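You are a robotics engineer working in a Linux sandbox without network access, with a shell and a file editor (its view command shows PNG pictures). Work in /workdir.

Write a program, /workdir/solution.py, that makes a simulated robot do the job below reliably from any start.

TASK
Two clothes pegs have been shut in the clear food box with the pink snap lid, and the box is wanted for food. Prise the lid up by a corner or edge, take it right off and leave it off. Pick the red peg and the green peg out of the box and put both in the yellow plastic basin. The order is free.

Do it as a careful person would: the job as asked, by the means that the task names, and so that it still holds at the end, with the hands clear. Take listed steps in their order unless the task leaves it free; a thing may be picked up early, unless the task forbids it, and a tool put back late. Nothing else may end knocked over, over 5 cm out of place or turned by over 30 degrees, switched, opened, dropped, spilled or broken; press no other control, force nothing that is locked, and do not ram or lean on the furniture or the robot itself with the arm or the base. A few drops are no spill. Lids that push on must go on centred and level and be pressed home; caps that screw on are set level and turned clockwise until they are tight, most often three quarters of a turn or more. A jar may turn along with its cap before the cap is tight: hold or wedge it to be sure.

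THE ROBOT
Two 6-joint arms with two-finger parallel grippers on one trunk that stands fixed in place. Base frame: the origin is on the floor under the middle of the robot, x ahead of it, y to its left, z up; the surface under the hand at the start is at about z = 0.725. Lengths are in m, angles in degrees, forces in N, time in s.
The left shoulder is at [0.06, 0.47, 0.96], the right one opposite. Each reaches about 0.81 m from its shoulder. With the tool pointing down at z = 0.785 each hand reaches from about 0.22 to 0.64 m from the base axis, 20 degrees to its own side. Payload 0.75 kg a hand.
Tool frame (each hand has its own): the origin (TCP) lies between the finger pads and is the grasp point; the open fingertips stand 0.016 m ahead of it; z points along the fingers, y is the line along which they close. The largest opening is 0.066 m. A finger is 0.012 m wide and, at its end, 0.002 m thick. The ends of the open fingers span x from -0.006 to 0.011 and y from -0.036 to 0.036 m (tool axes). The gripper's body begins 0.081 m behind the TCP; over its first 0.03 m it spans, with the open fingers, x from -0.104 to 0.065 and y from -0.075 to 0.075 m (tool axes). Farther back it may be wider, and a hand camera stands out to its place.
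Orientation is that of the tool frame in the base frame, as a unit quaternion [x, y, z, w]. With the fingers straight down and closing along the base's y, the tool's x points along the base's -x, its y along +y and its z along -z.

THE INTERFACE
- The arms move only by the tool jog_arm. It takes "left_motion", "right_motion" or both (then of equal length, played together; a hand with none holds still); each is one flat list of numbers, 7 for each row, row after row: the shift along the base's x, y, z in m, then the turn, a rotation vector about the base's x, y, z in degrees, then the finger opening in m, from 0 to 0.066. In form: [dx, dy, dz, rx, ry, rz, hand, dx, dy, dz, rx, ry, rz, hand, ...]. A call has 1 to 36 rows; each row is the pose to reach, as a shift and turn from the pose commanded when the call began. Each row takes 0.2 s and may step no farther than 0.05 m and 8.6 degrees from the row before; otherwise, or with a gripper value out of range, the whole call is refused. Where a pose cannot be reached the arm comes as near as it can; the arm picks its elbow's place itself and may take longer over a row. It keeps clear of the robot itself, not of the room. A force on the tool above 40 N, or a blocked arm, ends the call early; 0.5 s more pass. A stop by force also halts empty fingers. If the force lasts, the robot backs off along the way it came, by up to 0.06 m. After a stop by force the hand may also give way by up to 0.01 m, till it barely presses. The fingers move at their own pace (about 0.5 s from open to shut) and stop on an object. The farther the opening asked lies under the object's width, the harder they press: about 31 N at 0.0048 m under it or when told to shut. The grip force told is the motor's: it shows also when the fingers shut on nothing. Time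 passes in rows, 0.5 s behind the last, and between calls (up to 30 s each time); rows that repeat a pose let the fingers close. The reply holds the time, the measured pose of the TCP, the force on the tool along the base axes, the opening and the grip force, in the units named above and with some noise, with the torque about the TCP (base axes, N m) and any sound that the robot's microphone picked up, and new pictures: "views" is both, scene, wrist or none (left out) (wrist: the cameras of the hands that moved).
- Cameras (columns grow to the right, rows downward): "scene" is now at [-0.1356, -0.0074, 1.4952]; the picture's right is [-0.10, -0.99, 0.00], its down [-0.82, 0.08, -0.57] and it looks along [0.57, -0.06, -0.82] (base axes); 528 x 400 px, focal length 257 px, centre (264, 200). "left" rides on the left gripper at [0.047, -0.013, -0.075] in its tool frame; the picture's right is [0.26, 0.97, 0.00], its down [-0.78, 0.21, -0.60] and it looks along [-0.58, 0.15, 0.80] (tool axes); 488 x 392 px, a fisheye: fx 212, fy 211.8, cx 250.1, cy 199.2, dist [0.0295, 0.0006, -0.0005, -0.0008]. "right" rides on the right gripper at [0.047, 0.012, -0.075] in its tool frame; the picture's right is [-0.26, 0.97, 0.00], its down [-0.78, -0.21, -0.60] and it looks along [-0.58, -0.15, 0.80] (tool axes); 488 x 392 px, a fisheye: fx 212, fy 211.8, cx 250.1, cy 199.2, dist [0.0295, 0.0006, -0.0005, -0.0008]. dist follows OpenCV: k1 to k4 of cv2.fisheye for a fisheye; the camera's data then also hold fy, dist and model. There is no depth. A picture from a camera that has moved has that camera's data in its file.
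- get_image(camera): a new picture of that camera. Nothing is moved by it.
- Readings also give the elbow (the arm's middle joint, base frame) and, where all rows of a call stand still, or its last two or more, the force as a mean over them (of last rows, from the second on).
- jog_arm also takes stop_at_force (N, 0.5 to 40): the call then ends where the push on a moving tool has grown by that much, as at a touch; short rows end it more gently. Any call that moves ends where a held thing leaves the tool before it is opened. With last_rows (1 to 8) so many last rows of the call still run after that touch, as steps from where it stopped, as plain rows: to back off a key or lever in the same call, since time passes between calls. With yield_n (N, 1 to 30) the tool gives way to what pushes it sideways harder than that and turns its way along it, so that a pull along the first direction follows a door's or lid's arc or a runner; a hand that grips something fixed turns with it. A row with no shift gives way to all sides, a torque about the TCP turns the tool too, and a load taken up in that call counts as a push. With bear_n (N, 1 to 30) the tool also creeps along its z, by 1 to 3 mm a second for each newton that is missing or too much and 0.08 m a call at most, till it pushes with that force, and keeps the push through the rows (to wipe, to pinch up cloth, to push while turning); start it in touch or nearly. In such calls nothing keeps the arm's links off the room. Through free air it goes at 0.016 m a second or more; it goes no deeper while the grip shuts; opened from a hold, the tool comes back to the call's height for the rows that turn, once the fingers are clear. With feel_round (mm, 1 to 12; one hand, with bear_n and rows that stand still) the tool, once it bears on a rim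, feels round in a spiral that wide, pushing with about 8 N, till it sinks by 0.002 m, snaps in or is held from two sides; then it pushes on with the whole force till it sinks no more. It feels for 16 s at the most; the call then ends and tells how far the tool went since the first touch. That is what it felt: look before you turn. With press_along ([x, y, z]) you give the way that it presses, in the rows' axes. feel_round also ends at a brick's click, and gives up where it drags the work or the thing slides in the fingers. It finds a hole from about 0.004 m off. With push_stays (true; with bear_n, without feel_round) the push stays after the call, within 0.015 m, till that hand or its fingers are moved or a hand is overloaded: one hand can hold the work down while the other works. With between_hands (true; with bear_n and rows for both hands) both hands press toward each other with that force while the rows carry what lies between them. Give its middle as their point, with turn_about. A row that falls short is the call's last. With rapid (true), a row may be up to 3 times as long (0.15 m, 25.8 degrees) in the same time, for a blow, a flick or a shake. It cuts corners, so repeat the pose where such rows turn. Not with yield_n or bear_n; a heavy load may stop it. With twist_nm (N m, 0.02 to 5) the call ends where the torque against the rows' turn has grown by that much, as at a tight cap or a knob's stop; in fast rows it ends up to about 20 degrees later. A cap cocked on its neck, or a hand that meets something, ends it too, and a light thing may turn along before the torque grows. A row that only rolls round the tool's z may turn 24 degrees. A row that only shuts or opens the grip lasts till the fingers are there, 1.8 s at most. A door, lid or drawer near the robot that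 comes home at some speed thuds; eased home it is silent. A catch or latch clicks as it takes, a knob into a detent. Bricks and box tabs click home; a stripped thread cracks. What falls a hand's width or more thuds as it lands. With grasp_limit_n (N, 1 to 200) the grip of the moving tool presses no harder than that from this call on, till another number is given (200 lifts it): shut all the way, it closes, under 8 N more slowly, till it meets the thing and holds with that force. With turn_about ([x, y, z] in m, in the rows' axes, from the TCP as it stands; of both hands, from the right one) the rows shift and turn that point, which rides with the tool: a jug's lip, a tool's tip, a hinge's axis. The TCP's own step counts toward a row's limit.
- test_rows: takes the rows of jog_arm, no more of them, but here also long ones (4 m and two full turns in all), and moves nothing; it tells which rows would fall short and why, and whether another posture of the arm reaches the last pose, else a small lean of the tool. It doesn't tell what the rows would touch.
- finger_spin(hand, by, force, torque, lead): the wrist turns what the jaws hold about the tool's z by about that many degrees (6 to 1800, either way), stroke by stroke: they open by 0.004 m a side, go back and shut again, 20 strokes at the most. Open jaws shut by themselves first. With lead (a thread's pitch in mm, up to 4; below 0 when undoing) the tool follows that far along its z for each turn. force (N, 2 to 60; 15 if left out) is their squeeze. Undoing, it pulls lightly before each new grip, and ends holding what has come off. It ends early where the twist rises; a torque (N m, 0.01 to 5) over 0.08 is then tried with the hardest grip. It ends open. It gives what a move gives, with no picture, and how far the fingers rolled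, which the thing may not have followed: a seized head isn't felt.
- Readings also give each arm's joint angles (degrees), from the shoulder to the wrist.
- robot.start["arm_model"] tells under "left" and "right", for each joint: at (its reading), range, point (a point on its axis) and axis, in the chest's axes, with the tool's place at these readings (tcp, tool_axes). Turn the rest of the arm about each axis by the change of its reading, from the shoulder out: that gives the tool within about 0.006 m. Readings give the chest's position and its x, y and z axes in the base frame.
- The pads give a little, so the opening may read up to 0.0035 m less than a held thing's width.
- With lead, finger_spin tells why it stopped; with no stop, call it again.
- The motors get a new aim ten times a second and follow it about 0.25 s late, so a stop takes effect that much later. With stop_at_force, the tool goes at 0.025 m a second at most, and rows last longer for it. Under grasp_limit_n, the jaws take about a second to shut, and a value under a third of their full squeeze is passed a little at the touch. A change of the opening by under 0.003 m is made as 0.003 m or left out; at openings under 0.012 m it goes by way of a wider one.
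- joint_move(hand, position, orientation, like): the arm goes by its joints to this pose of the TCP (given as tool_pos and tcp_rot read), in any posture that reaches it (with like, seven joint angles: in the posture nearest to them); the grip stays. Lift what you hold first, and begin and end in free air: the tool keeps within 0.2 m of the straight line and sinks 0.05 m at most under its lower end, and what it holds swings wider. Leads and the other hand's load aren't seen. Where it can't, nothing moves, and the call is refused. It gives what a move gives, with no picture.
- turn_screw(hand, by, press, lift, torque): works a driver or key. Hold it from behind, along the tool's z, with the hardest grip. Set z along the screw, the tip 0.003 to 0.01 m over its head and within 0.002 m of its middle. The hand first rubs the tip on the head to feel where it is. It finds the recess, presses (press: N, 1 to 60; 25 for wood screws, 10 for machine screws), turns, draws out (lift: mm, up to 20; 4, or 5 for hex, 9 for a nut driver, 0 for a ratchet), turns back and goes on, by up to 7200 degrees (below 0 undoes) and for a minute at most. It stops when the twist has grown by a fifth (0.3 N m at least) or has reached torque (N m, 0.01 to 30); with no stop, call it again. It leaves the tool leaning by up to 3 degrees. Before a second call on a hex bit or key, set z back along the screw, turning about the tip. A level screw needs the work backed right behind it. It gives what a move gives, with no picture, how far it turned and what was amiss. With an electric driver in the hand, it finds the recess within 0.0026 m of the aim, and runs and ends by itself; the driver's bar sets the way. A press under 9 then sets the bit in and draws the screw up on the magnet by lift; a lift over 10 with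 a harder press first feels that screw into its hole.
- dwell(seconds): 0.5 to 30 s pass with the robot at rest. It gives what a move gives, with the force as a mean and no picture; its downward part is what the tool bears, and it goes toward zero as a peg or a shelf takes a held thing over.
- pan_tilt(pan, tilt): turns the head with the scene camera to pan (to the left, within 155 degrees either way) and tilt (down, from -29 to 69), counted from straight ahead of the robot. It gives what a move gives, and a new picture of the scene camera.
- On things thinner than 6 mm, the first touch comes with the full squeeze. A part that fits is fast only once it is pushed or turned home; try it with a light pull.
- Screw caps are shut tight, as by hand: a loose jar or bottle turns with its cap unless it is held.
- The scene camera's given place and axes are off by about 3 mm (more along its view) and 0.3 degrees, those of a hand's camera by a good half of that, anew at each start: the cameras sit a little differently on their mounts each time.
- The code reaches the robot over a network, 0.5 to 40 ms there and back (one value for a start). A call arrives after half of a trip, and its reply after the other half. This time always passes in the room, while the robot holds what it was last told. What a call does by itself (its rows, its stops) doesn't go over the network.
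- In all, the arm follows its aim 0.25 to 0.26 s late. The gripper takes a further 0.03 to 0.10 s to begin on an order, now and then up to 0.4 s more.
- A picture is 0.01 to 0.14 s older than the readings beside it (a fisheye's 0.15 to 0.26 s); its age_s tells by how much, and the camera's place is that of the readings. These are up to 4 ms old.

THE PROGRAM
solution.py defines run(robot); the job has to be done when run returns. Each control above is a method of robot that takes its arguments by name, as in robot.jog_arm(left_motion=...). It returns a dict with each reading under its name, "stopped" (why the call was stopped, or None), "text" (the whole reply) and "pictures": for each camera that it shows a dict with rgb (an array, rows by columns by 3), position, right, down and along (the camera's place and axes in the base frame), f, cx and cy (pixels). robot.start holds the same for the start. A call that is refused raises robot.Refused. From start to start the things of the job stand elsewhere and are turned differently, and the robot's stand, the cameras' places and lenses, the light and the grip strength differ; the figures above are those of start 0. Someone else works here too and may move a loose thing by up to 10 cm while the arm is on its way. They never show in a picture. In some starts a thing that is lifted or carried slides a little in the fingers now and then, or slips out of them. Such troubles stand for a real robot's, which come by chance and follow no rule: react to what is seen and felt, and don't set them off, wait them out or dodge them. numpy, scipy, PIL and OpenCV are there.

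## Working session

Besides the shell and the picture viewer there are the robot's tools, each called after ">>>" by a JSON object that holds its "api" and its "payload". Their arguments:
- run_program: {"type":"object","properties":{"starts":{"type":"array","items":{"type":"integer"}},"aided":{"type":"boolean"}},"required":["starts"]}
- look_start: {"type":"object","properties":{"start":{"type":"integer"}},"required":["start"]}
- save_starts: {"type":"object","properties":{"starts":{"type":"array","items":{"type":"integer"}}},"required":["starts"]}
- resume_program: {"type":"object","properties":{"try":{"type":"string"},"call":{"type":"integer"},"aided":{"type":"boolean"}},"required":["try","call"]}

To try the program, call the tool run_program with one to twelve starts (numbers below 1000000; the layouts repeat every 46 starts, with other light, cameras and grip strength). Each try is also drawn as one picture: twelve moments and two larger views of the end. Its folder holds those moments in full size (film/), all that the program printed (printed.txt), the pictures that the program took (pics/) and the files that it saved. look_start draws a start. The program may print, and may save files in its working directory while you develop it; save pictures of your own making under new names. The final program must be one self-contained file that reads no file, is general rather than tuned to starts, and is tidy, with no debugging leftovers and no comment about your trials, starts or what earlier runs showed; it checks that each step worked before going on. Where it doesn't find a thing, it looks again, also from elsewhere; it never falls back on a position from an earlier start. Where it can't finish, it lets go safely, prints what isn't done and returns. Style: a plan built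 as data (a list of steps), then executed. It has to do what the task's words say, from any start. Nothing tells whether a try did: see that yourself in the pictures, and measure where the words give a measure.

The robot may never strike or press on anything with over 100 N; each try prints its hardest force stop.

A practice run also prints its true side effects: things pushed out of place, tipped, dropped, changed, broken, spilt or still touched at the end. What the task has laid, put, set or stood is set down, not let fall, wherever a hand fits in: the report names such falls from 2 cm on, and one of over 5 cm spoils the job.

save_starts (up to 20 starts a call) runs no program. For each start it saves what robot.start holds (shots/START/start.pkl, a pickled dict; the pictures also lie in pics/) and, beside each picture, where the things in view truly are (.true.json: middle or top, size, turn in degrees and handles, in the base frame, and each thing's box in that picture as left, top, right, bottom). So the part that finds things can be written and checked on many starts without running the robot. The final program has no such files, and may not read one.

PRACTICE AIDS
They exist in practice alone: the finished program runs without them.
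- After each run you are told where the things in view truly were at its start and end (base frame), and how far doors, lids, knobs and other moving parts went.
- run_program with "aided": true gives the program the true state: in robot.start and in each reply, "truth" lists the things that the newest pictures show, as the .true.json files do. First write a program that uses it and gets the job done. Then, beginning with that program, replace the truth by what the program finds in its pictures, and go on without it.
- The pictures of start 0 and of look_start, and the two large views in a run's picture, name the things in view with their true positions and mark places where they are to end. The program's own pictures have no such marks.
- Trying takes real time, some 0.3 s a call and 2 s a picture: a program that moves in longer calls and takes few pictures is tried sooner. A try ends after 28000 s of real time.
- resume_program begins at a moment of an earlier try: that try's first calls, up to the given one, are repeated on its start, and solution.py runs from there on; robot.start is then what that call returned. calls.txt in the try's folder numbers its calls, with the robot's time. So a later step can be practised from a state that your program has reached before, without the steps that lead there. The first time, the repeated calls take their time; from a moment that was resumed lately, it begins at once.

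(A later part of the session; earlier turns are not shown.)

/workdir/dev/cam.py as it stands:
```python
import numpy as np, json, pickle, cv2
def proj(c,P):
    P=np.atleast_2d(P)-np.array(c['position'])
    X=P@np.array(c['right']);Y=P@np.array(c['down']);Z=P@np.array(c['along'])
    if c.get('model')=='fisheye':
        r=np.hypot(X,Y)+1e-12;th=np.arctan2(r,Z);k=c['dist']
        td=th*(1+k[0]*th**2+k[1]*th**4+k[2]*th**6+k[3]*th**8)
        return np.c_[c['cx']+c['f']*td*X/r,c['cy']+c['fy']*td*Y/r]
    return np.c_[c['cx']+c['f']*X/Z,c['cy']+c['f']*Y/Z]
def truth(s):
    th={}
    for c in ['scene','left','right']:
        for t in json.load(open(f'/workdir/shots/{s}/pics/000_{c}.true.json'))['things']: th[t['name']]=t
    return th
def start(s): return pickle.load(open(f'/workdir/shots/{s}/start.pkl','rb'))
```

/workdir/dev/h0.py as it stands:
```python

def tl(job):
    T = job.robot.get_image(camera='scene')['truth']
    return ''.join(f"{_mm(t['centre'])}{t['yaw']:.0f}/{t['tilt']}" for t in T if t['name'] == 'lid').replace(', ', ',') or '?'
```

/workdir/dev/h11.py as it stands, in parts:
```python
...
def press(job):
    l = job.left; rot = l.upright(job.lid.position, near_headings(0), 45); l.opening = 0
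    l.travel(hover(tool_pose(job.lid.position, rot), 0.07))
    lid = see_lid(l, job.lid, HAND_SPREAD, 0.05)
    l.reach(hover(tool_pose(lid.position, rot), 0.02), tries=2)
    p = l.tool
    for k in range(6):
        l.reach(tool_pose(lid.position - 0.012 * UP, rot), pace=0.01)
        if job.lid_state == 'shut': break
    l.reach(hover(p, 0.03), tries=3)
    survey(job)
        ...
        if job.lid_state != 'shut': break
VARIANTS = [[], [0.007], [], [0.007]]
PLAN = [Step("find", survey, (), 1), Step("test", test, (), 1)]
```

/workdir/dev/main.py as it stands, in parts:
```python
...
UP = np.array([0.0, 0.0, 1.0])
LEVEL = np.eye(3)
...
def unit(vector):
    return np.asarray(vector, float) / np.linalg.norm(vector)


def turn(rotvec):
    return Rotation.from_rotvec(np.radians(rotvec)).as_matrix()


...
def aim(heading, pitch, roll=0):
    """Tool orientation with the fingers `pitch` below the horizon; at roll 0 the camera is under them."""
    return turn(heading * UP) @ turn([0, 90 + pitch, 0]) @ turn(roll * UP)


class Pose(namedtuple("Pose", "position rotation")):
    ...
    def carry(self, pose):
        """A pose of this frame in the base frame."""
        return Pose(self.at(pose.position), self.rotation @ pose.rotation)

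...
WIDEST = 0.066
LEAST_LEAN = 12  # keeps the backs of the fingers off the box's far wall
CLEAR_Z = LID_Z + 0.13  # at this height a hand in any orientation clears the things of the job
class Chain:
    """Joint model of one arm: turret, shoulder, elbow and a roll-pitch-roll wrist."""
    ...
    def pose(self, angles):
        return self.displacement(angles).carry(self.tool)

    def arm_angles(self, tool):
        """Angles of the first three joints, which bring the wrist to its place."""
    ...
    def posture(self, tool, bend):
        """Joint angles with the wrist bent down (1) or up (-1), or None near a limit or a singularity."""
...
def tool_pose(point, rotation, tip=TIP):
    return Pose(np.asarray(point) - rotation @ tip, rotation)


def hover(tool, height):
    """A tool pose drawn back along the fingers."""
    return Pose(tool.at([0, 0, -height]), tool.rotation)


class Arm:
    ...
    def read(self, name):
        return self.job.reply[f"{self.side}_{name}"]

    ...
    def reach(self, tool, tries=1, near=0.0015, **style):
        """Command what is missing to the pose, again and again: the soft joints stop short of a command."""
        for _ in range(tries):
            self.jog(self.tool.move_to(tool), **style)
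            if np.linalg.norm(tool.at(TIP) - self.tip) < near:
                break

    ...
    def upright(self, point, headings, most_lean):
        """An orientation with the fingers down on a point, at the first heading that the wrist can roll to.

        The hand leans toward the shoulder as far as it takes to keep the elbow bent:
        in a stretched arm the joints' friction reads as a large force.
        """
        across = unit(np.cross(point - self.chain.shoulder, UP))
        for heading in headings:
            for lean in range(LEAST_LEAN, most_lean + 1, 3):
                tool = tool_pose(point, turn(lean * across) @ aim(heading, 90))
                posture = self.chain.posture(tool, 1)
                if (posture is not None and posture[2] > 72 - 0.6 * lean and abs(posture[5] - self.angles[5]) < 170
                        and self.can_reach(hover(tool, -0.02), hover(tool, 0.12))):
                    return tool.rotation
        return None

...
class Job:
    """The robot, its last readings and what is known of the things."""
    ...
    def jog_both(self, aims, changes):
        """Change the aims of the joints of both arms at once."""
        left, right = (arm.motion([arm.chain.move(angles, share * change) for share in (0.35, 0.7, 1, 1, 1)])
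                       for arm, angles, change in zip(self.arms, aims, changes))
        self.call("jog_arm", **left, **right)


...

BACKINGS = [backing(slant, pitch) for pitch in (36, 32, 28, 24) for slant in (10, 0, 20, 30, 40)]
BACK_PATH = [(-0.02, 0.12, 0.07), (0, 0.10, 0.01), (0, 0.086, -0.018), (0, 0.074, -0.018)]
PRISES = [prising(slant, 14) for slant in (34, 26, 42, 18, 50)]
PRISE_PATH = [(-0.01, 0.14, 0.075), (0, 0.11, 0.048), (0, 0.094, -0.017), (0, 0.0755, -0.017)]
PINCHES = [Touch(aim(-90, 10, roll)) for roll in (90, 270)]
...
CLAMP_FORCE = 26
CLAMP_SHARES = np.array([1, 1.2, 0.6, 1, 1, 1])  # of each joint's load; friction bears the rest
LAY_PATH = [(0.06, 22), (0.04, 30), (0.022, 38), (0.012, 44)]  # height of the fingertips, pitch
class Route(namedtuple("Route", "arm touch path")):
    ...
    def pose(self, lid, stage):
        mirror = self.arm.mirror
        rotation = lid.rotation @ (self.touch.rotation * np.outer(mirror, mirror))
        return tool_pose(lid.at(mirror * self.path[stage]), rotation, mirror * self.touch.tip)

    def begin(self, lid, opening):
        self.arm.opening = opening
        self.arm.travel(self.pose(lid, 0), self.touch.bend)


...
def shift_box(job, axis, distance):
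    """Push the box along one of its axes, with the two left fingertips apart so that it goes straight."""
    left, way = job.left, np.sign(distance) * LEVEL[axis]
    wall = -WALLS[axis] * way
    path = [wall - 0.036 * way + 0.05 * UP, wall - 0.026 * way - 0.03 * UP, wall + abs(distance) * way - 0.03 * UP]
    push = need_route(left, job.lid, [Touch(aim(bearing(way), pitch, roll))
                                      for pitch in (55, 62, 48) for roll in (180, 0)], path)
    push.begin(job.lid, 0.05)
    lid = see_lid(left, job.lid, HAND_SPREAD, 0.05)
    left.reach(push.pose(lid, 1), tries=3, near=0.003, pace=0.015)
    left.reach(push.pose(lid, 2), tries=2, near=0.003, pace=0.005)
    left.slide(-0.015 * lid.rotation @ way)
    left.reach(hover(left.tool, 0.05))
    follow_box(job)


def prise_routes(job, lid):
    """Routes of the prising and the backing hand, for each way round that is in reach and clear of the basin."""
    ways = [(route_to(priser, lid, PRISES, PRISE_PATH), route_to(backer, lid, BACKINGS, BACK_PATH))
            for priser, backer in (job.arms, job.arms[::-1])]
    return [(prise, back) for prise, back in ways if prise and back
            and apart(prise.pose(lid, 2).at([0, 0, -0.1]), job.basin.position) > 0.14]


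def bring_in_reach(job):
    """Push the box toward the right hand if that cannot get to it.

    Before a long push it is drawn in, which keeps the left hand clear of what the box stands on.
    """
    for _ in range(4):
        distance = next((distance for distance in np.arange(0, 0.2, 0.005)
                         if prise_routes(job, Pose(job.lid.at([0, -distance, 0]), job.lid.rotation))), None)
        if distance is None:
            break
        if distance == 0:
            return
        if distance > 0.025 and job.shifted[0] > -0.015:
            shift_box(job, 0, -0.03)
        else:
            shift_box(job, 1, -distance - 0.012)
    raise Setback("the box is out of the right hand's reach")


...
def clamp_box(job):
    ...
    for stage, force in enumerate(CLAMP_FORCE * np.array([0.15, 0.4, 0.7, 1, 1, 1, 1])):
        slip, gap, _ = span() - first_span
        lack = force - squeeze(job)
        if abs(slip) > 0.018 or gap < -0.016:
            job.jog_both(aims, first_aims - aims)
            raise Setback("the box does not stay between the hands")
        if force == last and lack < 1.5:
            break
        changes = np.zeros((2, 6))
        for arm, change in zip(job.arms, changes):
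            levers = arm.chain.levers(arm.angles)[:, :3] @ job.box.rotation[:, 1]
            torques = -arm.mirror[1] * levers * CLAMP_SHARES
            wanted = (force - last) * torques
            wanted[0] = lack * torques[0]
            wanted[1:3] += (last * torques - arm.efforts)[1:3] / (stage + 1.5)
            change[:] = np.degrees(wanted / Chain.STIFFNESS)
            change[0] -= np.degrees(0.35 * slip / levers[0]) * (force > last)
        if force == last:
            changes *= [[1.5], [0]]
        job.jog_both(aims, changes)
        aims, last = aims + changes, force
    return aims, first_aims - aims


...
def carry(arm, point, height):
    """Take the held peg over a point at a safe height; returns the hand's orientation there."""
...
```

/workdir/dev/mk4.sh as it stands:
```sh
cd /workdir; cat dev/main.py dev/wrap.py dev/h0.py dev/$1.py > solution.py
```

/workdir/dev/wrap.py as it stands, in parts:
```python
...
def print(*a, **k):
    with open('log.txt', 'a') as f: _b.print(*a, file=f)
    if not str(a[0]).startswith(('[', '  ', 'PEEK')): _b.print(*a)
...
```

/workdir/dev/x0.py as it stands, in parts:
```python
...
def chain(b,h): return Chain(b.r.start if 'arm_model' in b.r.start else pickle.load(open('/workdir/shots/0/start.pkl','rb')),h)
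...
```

>>> {"api": "run_program", "payload": {"starts": [38,45,8,23,44], "aided": true}}

```text
start 38: the program ran to its end; ended at 270 s after 209 calls; force stops 1, the hardest at 40 N; side effects: none; picture: runs/066_start38/film.png
truly, at the start (base frame, m): food box middle [0.4, 0.275, 0.789], turned 90.0 degrees; plastic basin middle [0.531, 0.001, 0.751], turned -5.0 degrees; lid middle [0.4, 0.275, 0.816], turned 90.0 degrees; round chopping board middle [0.42, 0.275, 0.742], turned 90.0 degrees; clothes peg middle [0.601, 0.469, 0.73], turned 90.0 degrees; clothes peg jaw middle [0.601, 0.48, 0.73], turned to -0.0 degrees (shut 0.0, open 26.0)
truly, at the end (base frame, m): food box middle [0.418, 0.261, 0.789], turned 101.0 degrees; clothes peg middle [0.411, 0.266, 0.769], turned 110.0 degrees; plastic basin middle [0.531, 0.001, 0.751], turned -5.0 degrees; clothes peg middle [0.422, 0.297, 0.769], turned 109.0 degrees; tea cup middle [0.501, -0.569, 0.781], turned 90.0 degrees; tea cup middle [0.508, -0.645, 0.781], turned 90.0 degrees; tea cup middle [0.572, -0.648, 0.781], turned 90.0 degrees; clothes peg jaw middle [0.418, 0.307, 0.769], turned to -0.0 degrees (shut 0.0, open 26.0); teapot lid middle [0.668, -0.616, 0.888], turned -120.0 degrees; lid middle [0.418, 0.261, 0.817], turned 100.0 degrees; clothes peg jaw middle [0.407, 0.276, 0.769], turned to -0.0 degrees (shut 0.0, open 26.0); garlic clove middle [0.526, -0.772, 0.732], turned 161.0 degrees; tea tray middle [0.615, -0.5, 0.742], turned 87.0 degrees; teapot middle [0.669, -0.613, 0.818], turned -120.0 degrees; round chopping board middle [0.42, 0.275, 0.742], turned 90.0 degrees; stone pestle middle [0.584, -0.799, 0.8], turned 90.0 degrees
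truly, parts that move: clothes peg jaw turns from 0 (shut) to 26 (open) degrees: -0 at the start, -0 to -0 on the way, -0 at the end; clothes peg jaw turns from 0 (shut) to 26 (open) degrees: -0 at the start, -0 to -0 on the way, -0 at the end; clothes peg jaw turns from 0 (shut) to 26 (open) degrees: -0 at the start, -0 to -0 on the way, -0 at the end; clothes peg jaw turns from 0 (shut) to 26 (open) degrees: -0 at the start, -0 to -0 on the way, -0 at the end; clothes peg jaw turns from 0 (shut) to 26 (open) degrees: -0 at the start, -0 to -0 on the way, -0 at the end; clothes peg jaw turns from 0 (shut) to 26 (open) degrees: -0 at the start, -0 to -0 on the way, -0 at the end; clothes peg jaw turns from 0 (shut) to 26 (open) degrees: -0 at the start, -0 to -0 on the way, -0 at the end; clothes peg jaw turns from 0 (shut) to 26 (open) degrees: -0 at the start, -0 to -0 on the way, -0 at the end
0 n6 s[0,0,2,3,4,4] R21 z-2 F25 y-2t0+0 22:y0t0+2 29:y1t0+3 ok [394,268]3 stopped in row 5 (left hand): th
1 n6 s[-2,-2,3,4,5,6] R21 z-1 F25 y-1t4+1 22:y0t6+2 27:y0t6+2 ok [401,260]6
2 n5 s[-1,1,2,4,4] R14 z+3 F25 y2t6+1 20:y3t7+2 28:y3t7+3 ok [410,258]8
3 n6 s[-2,-1,0,2,3,2] R19 z+2 F27 y5t5+0 21:y5t5+3 28:y6t5+4 ok [415,257]11
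Done: the lid is off and both pegs are in the basin.

start 45: the program crashed; ended at 75 s after 59 calls; force stops 1, the hardest at 40 N; side effects: none; picture: runs/066_start45/film.png
truly, at the start (base frame, m): food box middle [0.45, 0.231, 0.789], turned 90.0 degrees; plastic basin middle [0.37, -0.05, 0.751], turned -137.0 degrees; lid middle [0.45, 0.231, 0.816], turned 90.0 degrees; round chopping board middle [0.47, 0.231, 0.742], turned 90.0 degrees; clothes peg middle [0.651, 0.425, 0.73], turned 90.0 degrees; clothes peg jaw middle [0.651, 0.436, 0.73], turned to -0.0 degrees (shut 0.0, open 26.0)
truly, at the end (base frame, m): food box middle [0.454, 0.222, 0.789], turned 92.0 degrees; plastic basin middle [0.37, -0.05, 0.751], turned -137.0 degrees; lid middle [0.454, 0.222, 0.817], turned 93.0 degrees; round chopping board middle [0.47, 0.231, 0.742], turned 90.0 degrees; tea cup middle [0.552, -0.569, 0.781], turned 90.0 degrees; tea cup middle [0.558, -0.645, 0.781], turned 90.0 degrees; tea cup middle [0.623, -0.648, 0.781], turned 90.0 degrees; garlic clove middle [0.536, -0.77, 0.732], turned 111.0 degrees; teapot lid middle [0.718, -0.616, 0.888], turned -120.0 degrees; garlic clove middle [0.577, -0.772, 0.732], turned 161.0 degrees; tea tray middle [0.665, -0.5, 0.742], turned 87.0 degrees; stone pestle middle [0.634, -0.799, 0.8], turned 90.0 degrees; teapot middle [0.72, -0.613, 0.818], turned -120.0 degrees
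truly, parts that move: clothes peg jaw turns from 0 (shut) to 26 (open) degrees: -0 at the start, -0 to -0 on the way, -0 at the end; clothes peg jaw turns from 0 (shut) to 26 (open) degrees: -0 at the start, -0 to -0 on the way, -0 at the end; clothes peg jaw turns from 0 (shut) to 26 (open) degrees: -0 at the start, -0 to -0 on the way, -0 at the end; clothes peg jaw turns from 0 (shut) to 26 (open) degrees: -0 at the start, -0 to -0 on the way, -0 at the end; clothes peg jaw turns from 0 (shut) to 26 (open) degrees: -0 at the start, -0 to -0 on the way, -0 at the end; clothes peg jaw turns from 0 (shut) to 26 (open) degrees: -0 at the start, -0 to -0 on the way, -0 at the end; clothes peg jaw turns from 0 (shut) to 26 (open) degrees: -0 at the start, -0 to -0 on the way, -0 at the end; clothes peg jaw turns from 0 (shut) to 26 (open) degrees: -0 at the start, -0 to -0 on the way, -0 at the end
tion.py", line 1213, in _log_call
    try: _call(self, control, **a)
         ~~~~~^^^^^^^^^^^^^^^^^^^^
  File "solution.py", line 608, in call
    raise Setback(self.reply["stopped"])
<run_path>.Setback: stopped in row 3 (left hand): the force on the tool passed its limit at 40 N (the readings are from after the stop); the commanded pose is now the measured one

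During handling of the above exception, another exception occurred:

Traceback (most recent call last):
  File "solution.py", line 1194, in run
    if not carry_out(job, step):
           ~~~~~~~~~^^^^^^^^^^^
  File "solution.py", line 1184, in carry_out
    step.action(job, *step.arguments)
    ~~~~~~~~~~~^^^^^^^^^^^^^^^^^^^^^^
  File "solution.py", line 1314, in test
    OUT.append(str(e)[:32]); regroup(job)
                             ~~~~~~~^^^^^
  File "solution.py", line 1150, in regroup
    arm.reach(hover(arm.tool, 0.05), tries=2, near=0.015, pace=0.015)
    ~~~~~~~~~^^^^^^^^^^^^^^^^^^^^^^^^^^^^^^^^^^^^^^^^^^^^^^^^^^^^^^^^
  File "solution.py", line 482, in reach
    self.jog(self.tool.move_to(tool), **style)
    ~~~~~~~~^^^^^^^^^^^^^^^^^^^^^^^^^^^^^^^^^^
  File "solution.py", line 477, in jog
    self.play_rows([*np.linspace(first, last, count + 1), *[last] * hold], self.chain.arm_angles(end) + play)
    ~~~~~~~~~~~~~~^^^^^^^^^^^^^^^^^^^^^^^^^^^^^^^^^^^^^^^^^^^^^^^^^^^^^^^^^^^^^^^^^^^^^^^^^^^^^^^^^^^^^^^^^^^
  File "solution.py", line 468, in play_rows
    self.command("jog_arm", aimed, **self.motion(moves))
    ~~~~~~~~~~~~^^^^^^^^^^^^^^^^^^^^^^^^^^^^^^^^^^^^^^^^
  File "solution.py", line 461, in command
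    self.job.call(control, **arguments)
    ~~~~~~~~~~~~~^^^^^^^^^^^^^^^^^^^^^^
  File "solution.py", line 1213, in _log_call
    try: _call(self, control, **a)
         ~~~~~^^^^^^^^^^^^^^^^^^^^
  File "solution.py", line 606, in call
    self.reply = self.send(control, **arguments)
                 ~~~~~~~~~^^^^^^^^^^^^^^^^^^^^^^
  File "solution.py", line 1289, in _s
    where = [f.function for f in inspect.stack()[1:10] if f.function in ('grip', 'jog_both', 'slide', 'park', 'prise_lid', 'press')][0]
            ~~~~~~~~~~~~~~~~~~~~~~~~~~~~~~~~~~~~~~~~~~~~~~~~~~~~~~~~~~~~~~~~~~~~~~~~~~~~~~~~~~~~~~~~~~~~~~~~~~~~~~~~~~~~~~~~~~~~~~~~^^^
IndexError: list index out of range

start 8: the program ran to its end; ended at 280 s after 218 calls; force stops 0; side effects: none; picture: runs/066_start8/film.png
truly, at the start (base frame, m): food box middle [0.4, 0.294, 0.789], turned 90.0 degrees; plastic basin middle [0.409, 0.039, 0.751], turned -100.0 degrees; lid middle [0.4, 0.294, 0.816], turned 90.0 degrees; round chopping board middle [0.42, 0.294, 0.742], turned 90.0 degrees; clothes peg middle [0.601, 0.488, 0.73], turned 90.0 degrees; clothes peg jaw middle [0.601, 0.499, 0.73], turned to -0.0 degrees (shut 0.0, open 26.0)
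truly, at the end (base frame, m): food box middle [0.406, 0.257, 0.789], turned 104.0 degrees; clothes peg middle [0.39, 0.265, 0.769], turned 103.0 degrees; plastic basin middle [0.409, 0.039, 0.751], turned -100.0 degrees; clothes peg middle [0.389, 0.29, 0.769], turned 99.0 degrees; tea cup middle [0.502, -0.569, 0.781], turned 90.0 degrees; tea cup middle [0.508, -0.645, 0.781], turned 90.0 degrees; tea cup middle [0.573, -0.648, 0.781], turned 90.0 degrees; clothes peg jaw middle [0.387, 0.301, 0.769], turned to -0.0 degrees (shut 0.0, open 26.0); lid middle [0.406, 0.258, 0.817], turned 104.0 degrees; teapot lid middle [0.668, -0.616, 0.888], turned -120.0 degrees; clothes peg jaw middle [0.387, 0.276, 0.769], turned to -0.0 degrees (shut 0.0, open 26.0); round chopping board middle [0.42, 0.294, 0.742], turned 90.0 degrees; tea tray middle [0.615, -0.5, 0.742], turned 87.0 degrees; teapot middle [0.67, -0.613, 0.818], turned -120.0 degrees; stone pestle middle [0.584, -0.799, 0.8], turned 90.0 degrees
truly, parts that move: clothes peg jaw turns from 0 (shut) to 26 (open) degrees: -0 at the start, -0 to -0 on the way, -0 at the end; clothes peg jaw turns from 0 (shut) to 26 (open) degrees: -0 at the start, -0 to -0 on the way, -0 at the end; clothes peg jaw turns from 0 (shut) to 26 (open) degrees: -0 at the start, -0 to -0 on the way, -0 at the end; clothes peg jaw turns from 0 (shut) to 26 (open) degrees: -0 at the start, -0 to -0 on the way, -0 at the end; clothes peg jaw turns from 0 (shut) to 26 (open) degrees: -0 at the start, -0 to -0 on the way, -0 at the end; clothes peg jaw turns from 0 (shut) to 26 (open) degrees: -0 at the start, -0 to -0 on the way, -0 at the end; clothes peg jaw turns from 0 (shut) to 26 (open) degrees: -0 at the start, -0 to -0 on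 the way, -0 at the end; clothes peg jaw turns from 0 (shut) to 26 (open) degrees: -0 at the start, -0 to -0 on the way, -0 at the end
0 n7 s[1,0,3,5,5,5,5] R22 z+1 F27 y-2t21+-1 22x 32x 42x 49x the lid did not pop
1 n6 s[0,3,4,5,5,5] R17 z-3 F26 y11t0+0 21:y12t0+2 28:y13t0+2 ok [386,265]12
2 n6 s[1,0,0,2,3,3] R25 z+3 F26 y13t1+0 21x 31:y13t1+1 37:y13t0+3 ok [394,263]13
3 n5 s[5,4,5,4,4] R19 z+2 F25 y15t1+1 21x 30:y15t0+2 36:y14t0+2 ok [401,259]14
Done: the lid is off and both pegs are in the basin.

start 23: the program ran to its end; ended at 84 s after 66 calls; force stops 0; side effects: none; picture: runs/066_start23/film.png
truly, at the start (base frame, m): food box middle [0.582, 0.1, 0.789], turned 90.0 degrees; plastic basin middle [0.651, -0.167, 0.751], turned 65.0 degrees; lid middle [0.582, 0.1, 0.816], turned 90.0 degrees; round chopping board middle [0.602, 0.1, 0.742], turned 90.0 degrees
truly, at the end (base frame, m): food box middle [0.582, 0.1, 0.789], turned 91.0 degrees; plastic basin middle [0.651, -0.167, 0.751], turned 65.0 degrees; tea cup middle [0.551, -0.569, 0.781], turned 90.0 degrees; tea cup middle [0.558, -0.645, 0.781], turned 90.0 degrees; tea cup middle [0.622, -0.648, 0.781], turned 90.0 degrees; garlic clove middle [0.535, -0.77, 0.732], turned 111.0 degrees; teapot lid middle [0.718, -0.616, 0.888], turned -120.0 degrees; garlic clove middle [0.576, -0.772, 0.732], turned 161.0 degrees; tea tray middle [0.665, -0.5, 0.742], turned 87.0 degrees; garlic clove middle [0.575, -0.806, 0.732], turned -174.0 degrees; stone pestle middle [0.634, -0.799, 0.8], turned 90.0 degrees; teapot middle [0.719, -0.613, 0.818], turned -120.0 degrees
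truly, parts that move: clothes peg jaw turns from 0 (shut) to 26 (open) degrees: -0 at the start, -0 to -0 on the way, -0 at the end; clothes peg jaw turns from 0 (shut) to 26 (open) degrees: -0 at the start, -0 to -0 on the way, -0 at the end; clothes peg jaw turns from 0 (shut) to 26 (open) degrees: -0 at the start, -0 to -0 on the way, -0 at the end; clothes peg jaw turns from 0 (shut) to 26 (open) degrees: -0 at the start, -0 to -0 on the way, -0 at the end; clothes peg jaw turns from 0 (shut) to 26 (open) degrees: -0 at the start, -0 to -0 on the way, -0 at the end; clothes peg jaw turns from 0 (shut) to 26 (open) degrees: -0 at the start, -0 to -0 on the way, -0 at the end; clothes peg jaw turns from 0 (shut) to 26 (open) degrees: -0 at the start, -0 to -0 on the way, -0 at the end; clothes peg jaw turns from 0 (shut) to 26 (open) degrees: -0 at the start, -0 to -0 on the way, -0 at the end
0 n5 s[2,3,2,2,3] R17 z-1 F26 y0t1+0 22:y0t1+3 28:y1t0+5 ok [576,103]2
Done: the lid is off and both pegs are in the basin.

start 44: the program ran to its end; ended at 294 s after 229 calls; force stops 0; side effects: none; picture: runs/066_start44/film.png
truly, at the start (base frame, m): food box middle [0.382, 0.05, 0.789], turned 90.0 degrees; plastic basin middle [0.523, -0.214, 0.751], turned 13.0 degrees; lid middle [0.382, 0.05, 0.816], turned 90.0 degrees; round chopping board middle [0.402, 0.05, 0.742], turned 90.0 degrees; clothes peg middle [0.583, 0.244, 0.73], turned 90.0 degrees; clothes peg jaw middle [0.583, 0.255, 0.73], turned to -0.0 degrees (shut 0.0, open 26.0)
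truly, at the end (base frame, m): food box middle [0.385, 0.064, 0.789], turned 94.0 degrees; clothes peg middle [0.38, 0.062, 0.769], turned 92.0 degrees; plastic basin middle [0.523, -0.214, 0.751], turned 13.0 degrees; clothes peg middle [0.4, 0.083, 0.769], turned 89.0 degrees; tea cup middle [0.551, -0.619, 0.781], turned 90.0 degrees; tea cup middle [0.558, -0.695, 0.781], turned 90.0 degrees; tea cup middle [0.622, -0.698, 0.781], turned 90.0 degrees; teapot lid middle [0.718, -0.666, 0.888], turned -120.0 degrees; tea tray middle [0.665, -0.55, 0.742], turned 87.0 degrees
truly, parts that move: clothes peg jaw turns from 0 (shut) to 26 (open) degrees: -0 at the start, -0 to -0 on the way, -0 at the end; clothes peg jaw turns from 0 (shut) to 26 (open) degrees: -0 at the start, -0 to -0 on the way, -0 at the end; clothes peg jaw turns from 0 (shut) to 26 (open) degrees: -0 at the start, -0 to -0 on the way, -0 at the end; clothes peg jaw turns from 0 (shut) to 26 (open) degrees: -0 at the start, -0 to -0 on the way, -0 at the end; clothes peg jaw turns from 0 (shut) to 26 (open) degrees: -0 at the start, -0 to -0 on the way, -0 at the end; clothes peg jaw turns from 0 (shut) to 26 (open) degrees: -0 at the start, -0 to -0 on the way, -0 at the end; clothes peg jaw turns from 0 (shut) to 26 (open) degrees: -0 at the start, -0 to -0 on the way, -0 at the end; clothes peg jaw turns from 0 (shut) to 26 (open) degrees: -0 at the start, -0 to -0 on the way, -0 at the end
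0 n6 s[1,1,1,1,0,-1] R24 z-1 F25 y3t0+0 20:y4t0+3 26:y5t0+4 ok [383,50]2
1 n7 s[2,0,0,0,0,-1,-3] R22 z-2 F26 y4t0+1 20:y5t0+3 26:y6t0+4 ok [378,57]3
2 n7 s[-1,-1,0,0,0,0,-1] R22 z-2 F24 y6t0+0 20:y6t0+2 28:y7t0+3 ok [381,54]5
3 n7 s[2,0,1,1,-1,-3,-5] R20 z-2 F23 y10t0+0 21x 31x 44x 52x the lid did not pop
Done: the lid is off and both pegs are in the basin.
```

```bash
cd /workdir; sed -n '26,66p' runs/066_start8/log.txt | grep -v "look<" | cut -c1-135; echo; grep -n "did not pop" runs/066_start44/log.txt | cut -c1-20; tail -62 runs/066_start44/log.txt | head -42 | grep -v "look<" | cut -c1-135
```

```text
[32.6] travel<begin r [1, 4, -20] -> [364, 162, 911] F [-8, -12, 5] 0.0661 q   
  PIC #4 right box [401, 269, 789] 90 0 | basin [409, 39, 751] -100 0 | lid [401, 269, 816] 90 0 | peg [601, 488, 730] 90 0
   FIND #4 lid ([404, 261, 818], [1.5, 3.9, -1.9], 'moved', [9, -8, 0]) 0.1
[34.9] prise_lid<test r [30, 13, -58] -> [389, 174, 852] F [-10, -16, 7] 0.0661 q   
  PIC #5 right box [401, 269, 789] 90 0 | basin [409, 39, 751] -100 0 | lid [401, 269, 816] 90 0 | peg [601, 488, 730] 90 0
   FIND #5 lid ([408, 260, 819], [1.3, 4.0, -1.8], 'moved', [4, -1, 1]) 0.0
[37.3] prise_lid<test r [4, 16, -24] -> [396, 190, 828] F [-10, -17, 9] 0.0661 q   
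[38.2] prise_lid<test r [0, 13, 2] -> [397, 201, 830] F [-10, -19, 9] 0.0661 q   
  PIC #6 left box [401, 269, 789] 90 0 | peg [392, 263, 769] 90 0 | basin [409, 39, 751] -100 0 | peg [417, 283, 769] 90 0 | lid [401, 
   FIND #6 lid ([388, 260, 814], [-1.2, 2.3, -2.0], 'moved', [-8, -9, -4]) 0.1
[40.9] prise_lid<test l [18, -35, -34] -> [396, 373, 859] F [-8, -2, 7] 0.008 q   
  PIC #7 left box [401, 269, 789] 90 0 | peg [392, 263, 769] 90 0 | basin [409, 39, 751] -100 0 | peg [417, 283, 769] 90 0 | lid [401, 
   FIND #7 lid ([391, 258, 815], [-1.1, 2.2, -1.6], 'moved', [3, -2, 0]) 0.0
[43.9] prise_lid<test l [0, -19, -65] -> [396, 356, 793] F [-6, 0, 9] 0.008 q   
[45.0] prise_lid<test l [-5, -21, -1] -> [394, 334, 792] F [3, 2, 6] 0.008 q   
[45.9] prise_lid<test l [5, 2, 10] -> [395, 334, 794] F [5, 0, -14] 0.008 q   
[47.5] jog_both<_jb2 l [-2, -1, -4] -> [396, 334, 795] F [5, 2, -7] 0.008 q   
[47.5] jog_both<_jb2 r [-1, 3, 12] -> [396, 202, 830] F [-7, -12, 4] 0.0661 q   
[49.0] jog_both<_jb2 l [-2, -4, -1] -> [395, 334, 795] F [0, 5, -1] 0.008 q   
[49.0] jog_both<_jb2 r [-6, 4, 6] -> [397, 203, 831] F [-2, -9, 0] 0.0661 q   
[50.6] jog_both<_jb2 l [-3, -6, -1] -> [397, 334, 794] F [0, 12, 2] 0.008 q   
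[50.6] jog_both<_jb2 r [-12, 6, 5] -> [396, 204, 831] F [-5, -21, 4] 0.0661 q   
[52.1] jog_both<_jb2 l [-4, -7, 0] -> [398, 334, 794] F [-4, 19, 8] 0.0077 q   
[52.1] jog_both<_jb2 r [-10, 6, 7] -> [395, 204, 831] F [5, -12, -2] 0.0661 q   
[53.7] jog_both<_jb2 l [-2, -5, 1] -> [397, 330, 794] F [-3, 20, -2] 0.0077 q   
[53.7] jog_both<_jb2 r [0, 0, 0] -> [394, 205, 832] F [5, -13, -2] 0.0661 q   
[55.2] jog_both<_jb2 l [-2, -3, 0] -> [397, 330, 794] F [0, 24, -5] 0.0077 q   
[55.2] jog_both<_jb2 r [0, 0, 0] -> [394, 205, 832] F [5, -13, -2] 0.0661 q   
[56.8] jog_both<_jb2 l [-1, -1, 0] -> [397, 329, 794] F [2, 27, -1] 0.0077 q   
[56.8] jog_both<_jb2 r [0, 0, 0] -> [394, 205, 831] F [4, -15, 0] 0.0661 q   
  CLAMP 27 [[2.0, 27.0, -1.0], [4.0, -15.0, -0.0]]
[58.3] grip<_g l [0, 0, 0] -> [397, 329, 793] F [-3, 23, -1] 0.0217 q   
[59.9] grip<_g l [0, 0, 0] -> [396, 328, 793] F [-2, 23, 0] 0.0315 q   
[61.4] grip<_g l [0, 0, 0] -> [397, 328, 797] F [-4, 25, 9] 0.042 q   
[62.9] grip<_g l [0, 0, 0] -> [398, 329, 800] F [0, 27, 8] 0.0486 q   
[64.4] jog_both<_jb2 l [15, 27, 6] -> [396, 333, 801] F [1, -4, 0] 0.0504 q   
[64.4] jog_both<_jb2 r [29, -19, -30] -> [399, 202, 829] F [-6, -9, 8] 0.0661 q   

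295:3 n7 s[2,0,1,1,-
[240.1] swing<travel r JM -> [351, -45, 932] F [-8, -9, 2] 0.066 q [43, 14, 112, 77, 34, 151]  
[241.1] travel<begin r [0, 1, -24] -> [353, -41, 913] F [3, -1, 7] 0.066 q   
  PIC #23 right box [378, 59, 789] 96 0 | basin [523, -214, 751] 13 0 | lid [378, 59, 816] 95 0 | peg [583, 244, 730] 90 0
   FIND #23 lid ([384, 53, 818], [0.4, 0.5, 4.6], 'moved', [12, -9, 0]) 0.1
[243.3] prise_lid<test r [35, 14, -57] -> [384, -28, 851] F [-10, -8, 4] 0.066 q   
  PIC #24 right box [378, 59, 789] 96 0 | basin [523, -214, 751] 13 0 | lid [378, 59, 816] 95 0 | peg [583, 244, 730] 90 0
   FIND #24 lid ([385, 53, 818], [0.2, 0.6, 4.6], 'moved', [1, 1, 0]) 0.0
[245.8] prise_lid<test r [-4, 15, -28] -> [382, -16, 823] F [-9, -9, 6] 0.066 q   
[246.8] prise_lid<test r [1, 3, 1] -> [383, -13, 825] F [-10, -10, 6] 0.066 q   
[247.8] prise_lid<test r [-1, 12, 0] -> [382, 0, 826] F [-8, -10, 6] 0.066 q   
  PIC #25 left box [378, 59, 789] 96 0 | peg [372, 55, 769] 95 0 | basin [523, -214, 751] 13 0 | peg [392, 78, 769] 93 0 | lid [378, 59
   FIND #25 lid ([369, 55, 805], [-0.5, 5.5, 3.9], 'moved', [-3, -6, -13]) 0.1
[250.7] prise_lid<test l [20, -37, -36] -> [367, 168, 853] F [-8, 7, 7] 0.0081 q   
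[251.6] prise_lid<test l [1, 0, -3] -> [368, 166, 849] F [-8, 5, 8] 0.0081 q   
  PIC #26 left box [378, 59, 789] 96 0 | peg [372, 55, 769] 95 0 | basin [523, -214, 751] 13 0 | peg [392, 78, 769] 93 0 | lid [378, 59
   FIND #26 lid ([373, 55, 805], [-0.5, 5.6, 3.7], 'moved', [4, 0, 0]) 0.1
[254.7] prise_lid<test l [-1, -18, -64] -> [367, 150, 784] F [-3, 4, 12] 0.0081 q   
[255.9] prise_lid<test l [6, -22, 16] -> [370, 132, 788] F [-5, 7, -8] 0.0081 q   
[256.8] prise_lid<test l [-4, 3, -3] -> [370, 131, 787] F [4, -2, -14] 0.0081 q   
[257.8] prise_lid<test l [-2, 2, -1] -> [367, 131, 785] F [4, -6, -17] 0.0081 q   
[259.4] jog_both<_jb2 l [-4, 0, -8] -> [366, 131, 783] F [1, 0, -4] 0.0078 q   
[259.4] jog_both<_jb2 r [-2, 4, 6] -> [381, 3, 825] F [-2, -6, 2] 0.066 q   
[260.9] jog_both<_jb2 l [-3, -5, 3] -> [366, 131, 783] F [4, 3, -2] 0.0081 q   
[260.9] jog_both<_jb2 r [-5, 4, 3] -> [382, 4, 825] F [4, -2, 0] 0.066 q   
[262.5] jog_both<_jb2 l [-2, -6, 5] -> [365, 131, 783] F [1, 9, -4] 0.0081 q   
[262.5] jog_both<_jb2 r [-6, 6, 5] -> [381, 3, 824] F [6, -9, -1] 0.066 q   
[264.1] jog_both<_jb2 l [-3, -6, 4] -> [364, 130, 783] F [-2, 18, -4] 0.0081 q   
[264.1] jog_both<_jb2 r [-7, 7, 4] -> [380, 3, 824] F [5, -17, -2] 0.066 q   
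[265.7] jog_both<_jb2 l [-4, -3, 0] -> [364, 130, 783] F [1, 19, -6] 0.0081 q   
[265.7] jog_both<_jb2 r [0, 0, 0] -> [381, 3, 824] F [4, -19, -1] 0.066 q   
[267.3] jog_both<_jb2 l [-3, -1, -1] -> [362, 129, 783] F [-1, 21, -5] 0.0081 q   
[267.3] jog_both<_jb2 r [0, 0, 0] -> [381, 3, 823] F [3, -19, 0] 0.066 q   
[268.9] jog_both<_jb2 l [-3, -2, 0] -> [361, 128, 783] F [1, 18, -6] 0.0083 q   
[268.9] jog_both<_jb2 r [0, 0, 0] -> [382, 2, 824] F [4, -19, -2] 0.066 q   
  CLAMP 23 [[1.0, 18.0, -6.0], [4.0, -19.0, -2.0]]
[270.5] grip<_g l [0, 0, 0] -> [358, 126, 782] F [1, 19, -3] 0.0213 q   
[272.0] grip<_g l [0, 0, 0] -> [356, 125, 783] F [-2, 16, -1] 0.0312 q   
[273.4] grip<_g l [0, 0, 0] -> [355, 124, 783] F [-2, 19, -5] 0.0442 q   
```

```bash
cd /workdir; sed -n '232,250p' runs/061_start34/log.txt | cut -c1-150; python3 - <<'E'
import sys; sys.path.insert(0,'/workdir/dev')
from main import *
from cam import start
class R: Refused=RuntimeError
r=R(); r.start=start(34); job=Job(r); l=job.left
np.set_printoptions(precision=1,suppress=True)
for p in ([0.341,0.358,0.755],[0.36,0.35,0.75],[0.30,0.35,0.755]):
  p=np.array(p)
  for lean in (0,6,12,18,30):
    across = unit(np.cross(p - l.chain.shoulder, UP))
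    t=tool_pose(p,turn(lean*across)@aim(17,90))
    print(p*1000,lean,[ (l.chain.posture(hover(t,h),1) if l.chain.posture(hover(t,h),1) is not None else ('X',l.chain.arm_angles(hover(t,h)))) for h in (-0.02,0,0.12)])
print(l.chain.limits)
E
```

```text
[255.7] swing<travel l JM -> [317, 570, 968] F [13, 6, 4] 0.0257 q [-21, -12, 118, 0, 76, -21]  
[256.6] travel<park l [-1, 0, 10] -> [317, 570, 977] F [11, 5, 3] 0.0257 q   
  PIC #25 scene box [359, 328, 789] 103 0 | basin [360, 72, 751] -71 0 | peg [341, 358, 769] 107 0 | lid [350, 590, 730] 90 0 | peg [601, 525, 730] 90
   FIND #25 basin ([355, 71, 781], [-0.4, -7.4, 20.0], 'moved', [-145, 71, 5]) 0.1
   FIND #25 lid ([339, 578, 748], [-1.4, 2.1, -0.9], 'moved', [-161, 578, -28]) 0.1
[259.4] swing<travel l JM -> [335, 346, 930] F [2, 1, 8] 0.0257 q [24, -14, 128, 0, 54, 38]  
[260.6] travel<go_over l [0, -1, -42] -> [334, 345, 890] F [2, 0, 7] 0.0257 q   
[261.5] look<pick_peg l [0, 0, 0] -> [334, 345, 889] F [2, 0, 8] 0.0257 q   
  PIC #26 left box [359, 328, 789] 103 0 | peg [348, 320, 769] 115 0 | basin [360, 72, 751] -71 0 | peg [341, 358, 769] 107 0 | lid [350, 590, 730] 90
   FIND #26 green peg ([337, 365, 762], [0.9, 0.5, 16.8], 'moved', [-20, 30, -8]) 0.1
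   FIND #26 red peg ([345, 325, 760], [-0.6, 0.2, 25.7], 'moved', [7, -39, -2]) 0.1
put the green peg in the basin: the left hand does not reach the peg
[262.9] travel<park l [3, -2, 55] -> [335, 345, 930] F [0, -1, -10] 0.0257 q   
[264.5] swing<travel l JM -> [315, 568, 970] F [-10, -4, -8] 0.0257 q [-21, -13, 119, 0, 75, -21]  
[265.5] travel<park l [2, 2, 4] -> [316, 571, 974] F [-10, -5, -6] 0.0257 q   
  PIC #27 scene box [359, 328, 789] 103 0 | peg [348, 320, 769] 115 0 | basin [360, 72, 751] -71 0 | peg [341, 358, 769] 107 0 | lid [350, 590, 730] 9
   FIND #27 basin ([355, 69, 780], [-0.5, -7.3, 17.9], 'moved', [-145, 69, 4]) 0.1
   FIND #27 lid ([339, 578, 747], [-1.4, 2.0, -0.9], 'moved', [-161, 578, -29]) 0.0
put the green peg in the basin: the left hand does not reach there
[341. 358. 755.] 0 [array([ 21.4,  21.6, 130.8,   0. ,  27.6,  38.3]), array([ 21.4,  17.9, 130.8,   0. ,  31.4,  38.3]), array([ 21.4,  -0.4, 124.9,   0. ,  55.6,  38.3])]
[341. 358. 755.] 6 [array([ 21.4,  19.8, 135.2,   0.1,  19. ,  38.2]), array([ 21.4,  15.6, 135.7,   0.1,  22.8,  38.2]), array([ 21.3,  -6.3, 132.1,   0.1,  48.3,  38.2])]
[341. 358. 755.] 12 [('X', array([ 21.3,  18.6, 139.5])), ('X', array([ 21.3,  13.9, 140.4])), array([ 21.3, -11.9, 139.2,   0.1,  40.7,  38.1])]
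[341. 358. 755.] 18 [('X', array([ 21.3,  18.1, 143.6])), ('X', array([ 21.3,  12.9, 145. ])), array([ 21.2, -17.3, 146.3,   0.3,  33. ,  37.9])]
[341. 358. 755.] 30 [('X', array([ 21.2,  19.9, 150.8])), ('X', array([ 21.2,  14.3, 153.3])), array([ 21. , -26.3, 160.3,   1.4,  16.1,  36.6])]
[360. 350. 750.] 0 [array([ 21.5,  24.6, 126.2,   0. ,  29.2,  38.4]), array([ 21.5,  21.1, 126.3,   0. ,  32.7,  38.4]), array([ 21.5,   3.6, 120.9,   0. ,  55.6,  38.4])]
[360. 350. 750.] 6 [array([ 21.5,  22.8, 130.7,   0.1,  20.5,  38.3]), array([ 21.5,  18.8, 131.3,   0.1,  24. ,  38.3]), array([ 21.4,  -2.1, 128.4,   0.1,  47.7,  38.3])]
[360. 350. 750.] 12 [('X', array([ 21.4,  21.5, 135.1])), ('X', array([ 21.4,  17.1, 136.1])), array([ 21.4,  -7.4, 135.8,   0.1,  39.7,  38.2])]
[360. 350. 750.] 18 [('X', array([ 21.4,  20.9, 139.2])), ('X', array([ 21.4,  16.1, 140.7])), array([ 21.3, -12.3, 143.1,   0.3,  31.3,  38. ])]
[360. 350. 750.] 30 [('X', array([ 21.3,  22.3, 146.5])), ('X', array([ 21.3,  17.1, 149. ])), ('X', array([ 21.1, -20. , 157.2]))]
[300. 350. 755.] 0 [array([ 26.1,  18.3, 138.2,   0. ,  23.5,  43.1]), array([ 26.1,  14.1, 138.2,   0. ,  27.8,  43.1]), array([ 26.1,  -6.4, 131.8,   0. ,  54.6,  43.1])]
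[300. 350. 755.] 6 [('X', array([ 26.1,  16.7, 142.5])), array([ 26.1,  11.9, 142.9,   0.2,  19.3,  42.9]), array([ 26.1, -12.6, 138.6,   0.1,  48. ,  43. ])]
[300. 350. 755.] 12 [('X', array([ 26.1,  15.7, 146.6])), ('X', array([ 26.1,  10.3, 147.5])), array([ 26. , -18.7, 145.4,   0.2,  41.4,  42.8])]
[300. 350. 755.] 18 [('X', array([ 26. ,  15.5, 150.6])), ('X', array([ 26. ,   9.7, 152. ])), array([ 25.9, -24.8, 152.2,   0.4,  34.7,  42.5])]
[300. 350. 755.] 30 [('X', array([ 25.9,  18.7, 157.6])), ('X', array([ 25.8,  12.3, 160. ])), ('X', array([ 25.4, -36.4, 165.7]))]
[[-175.  175.]
 [-104.   70.]
 [   2.  178.]
 [-175.  175.]
 [-105.  126.]
 [-175.  175.]]
```

```bash
cd /workdir; python3 - <<'E'
s=open('dev/main.py').read()
def rep(a,b,n=1):
    global s
    assert s.count(a)==n,(a,s.count(a))
    s=s.replace(a,b)
def cut(a,b,new):
    global s
    i=s.index(a); j=s.index(b,i); s=s[:i]+new+s[j:]
rep("for pitch in (36, 32, 28, 24) for slant","for pitch in (36, 32, 28) for slant")
rep("(0, 0.086, -0.018), (0, 0.074, -0.018)]","(0, 0.086, -0.027), (0, 0.0735, -0.027)]")
rep("PRISE_PATH = [(-0.01, 0.14, 0.075), (0, 0.11, 0.048), (0, 0.094, -0.017), (0, 0.0755, -0.017)]","PRISE_PATH = [(-0.01, 0.14, 0.075), (0, 0.11, 0.048), (0.003, 0.094, -0.017), (0.003, 0.0755, -0.017)]")
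rep("push.begin(job.lid, 0.05)","push.begin(job.lid, 0.036)")
rep("for lean in range(LEAST_LEAN, most_lean + 1, 3):","for lean in [*range(BEST_LEAN, most_lean + 1, 3), *range(BEST_LEAN - 3, -7, -3)]:")
rep("LEAST_LEAN = 12","BEST_LEAN = 12")
rep("CLAMP_SHARES = np.array([1, 1.2, 0.6, 1, 1, 1])  # of each joint's load; friction bears the rest","CLAMP_SHARES = np.array([[1, 1, 0.9, 1, 1, 1], [1, 1.2, 0.65, 1, 1, 1]])  # of the joints' loads; friction bears the rest")
cut('''        changes = np.zeros((2, 6))
        for arm, change''','''        job.jog_both(aims, changes)''','''        changes = np.zeros((2, 6))
        for arm, shares, change in zip(job.arms, CLAMP_SHARES, changes):
            levers = arm.chain.levers(arm.angles)[:, :3] @ job.box.rotation[:, 1]
            torques = -arm.mirror[1] * levers * shares
            if force > last:
                wanted = np.r_[lack * torques[0], (force - last) * torques[1:]]
                wanted[1:3] += (last * torques - arm.efforts)[1:3] / (stage + 1.5)
                wanted[0] -= 0.35 * slip / levers[0] * Chain.STIFFNESS[0]
            else:
                wanted = 1.5 * lack * torques * (arm is job.left)
            change[:] = np.degrees(wanted / Chain.STIFFNESS)
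''')
open('dev/main.py','w').write(s)
h=open('dev/h11.py').read()
h=h.replace("""if f.function in ('grip', 'jog_both', 'slide', 'park', 'prise_lid', 'press')][0]""","""if f.function in ('grip', 'jog_both', 'slide', 'park', 'prise_lid', 'press', 'regroup')][0]""")
h=h.replace("""        l.reach(tool_pose(lid.position - 0.012 * UP, rot), pace=0.01)
""","""        try: l.reach(tool_pose(lid.position - 0.012 * UP, rot), pace=0.01)
        except Setback: pass
""")
h=h.replace("VARIANTS = [[], [0.007], [], [0.007]]","VARIANTS = [[]]*3")
open('dev/h11.py','w').write(h)
E
cat > dev/t35.py <<'E'
import sys,numpy as np
sys.path.insert(0,'dev')
from main import *
from cam import truth,start
class R: Refused=RuntimeError
idx=lambda L,t:[k for k,u in enumerate(L) if u is t][0]
for s in range(46):
    r=R(); r.start=start(s); T=truth(s); job=Job(r)
    tl=Pose(np.array(T['lid']['centre']),LEVEL); job.basin=Pose(np.array(T['plastic basin']['centre']),LEVEL)
    for d in np.arange(0,0.2,0.005):
        if prise_routes(job,tl.carry(Pose([0,-d,0],LEVEL))): break
    lid=tl.carry(Pose([0,-d-0.012*(d>0),0],LEVEL)); p,b=prise_routes(job,lid)[0]; k=idx(BACKINGS,b.touch)
    print(f"{s}:{d*1000:.0f},{p.arm.side[0]},{(36,32,28)[k//5]}/{(10,0,20,30,40)[k%5]},e{b.arm.chain.posture(b.pose(lid,3),1)[2]:.0f}",end='  ')
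E
python3 dev/t35.py; sh dev/mk4.sh h11
```

```text
0:0,l,36/10,e98  1:0,l,36/10,e92  2:0,l,36/10,e91  3:0,l,36/10,e85  4:0,l,36/10,e98  5:0,l,32/20,e59  6:0,l,28/10,e64  7:0,l,32/10,e85  8:30,l,36/40,e44  9:0,l,36/10,e84  10:0,l,36/20,e70  11:0,l,36/40,e53  12:0,l,36/40,e47  13:0,l,36/10,e100  14:0,l,36/20,e73  15:0,l,32/10,e74  16:0,l,32/10,e85  17:0,l,32/20,e54  18:0,l,32/20,e65  19:0,l,36/40,e56  20:0,l,36/20,e76  21:0,l,32/20,e64  22:0,l,36/20,e82  23:0,l,32/20,e55  24:0,l,32/10,e83  25:0,l,36/10,e109  26:0,l,36/10,e86  27:0,l,32/10,e75  28:10,l,28/10,e56  29:0,l,36/20,e78  30:0,l,36/10,e99  31:0,l,36/40,e47  32:0,l,36/40,e59  33:0,l,36/20,e84  34:65,l,32/40,e48  35:0,l,36/20,e79  36:65,l,28/40,e50  37:0,l,36/20,e85  38:5,l,28/40,e50  39:0,l,32/10,e76  40:0,l,36/10,e90  41:0,l,36/20,e80  42:0,l,32/10,e70  43:0,l,36/10,e79  44:0,l,36/10,e107  45:5,l,28/10,e56  
```

```bash
cd /workdir; python3 - <<'E'
s=open('dev/main.py').read()
def rep(a,b,n=1):
    global s
    assert s.count(a)==n,(a,s.count(a))
    s=s.replace(a,b)
rep('''        if distance > 0.025 and job.shifted[0] > -0.015:
            shift_box(job, 0, -0.03)
        else:
            shift_box(job, 1, -distance - 0.012)''','''        if distance > 0.02 and job.shifted[0] > -0.01:
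            shift_box(job, 0, -np.clip(0.55 * distance, 0.02, 0.035))
        else:
            shift_box(job, 1, -distance - 0.009)''')
open('dev/main.py','w').write(s)
E
sh dev/mk4.sh h11
```

```text
(no output)
```

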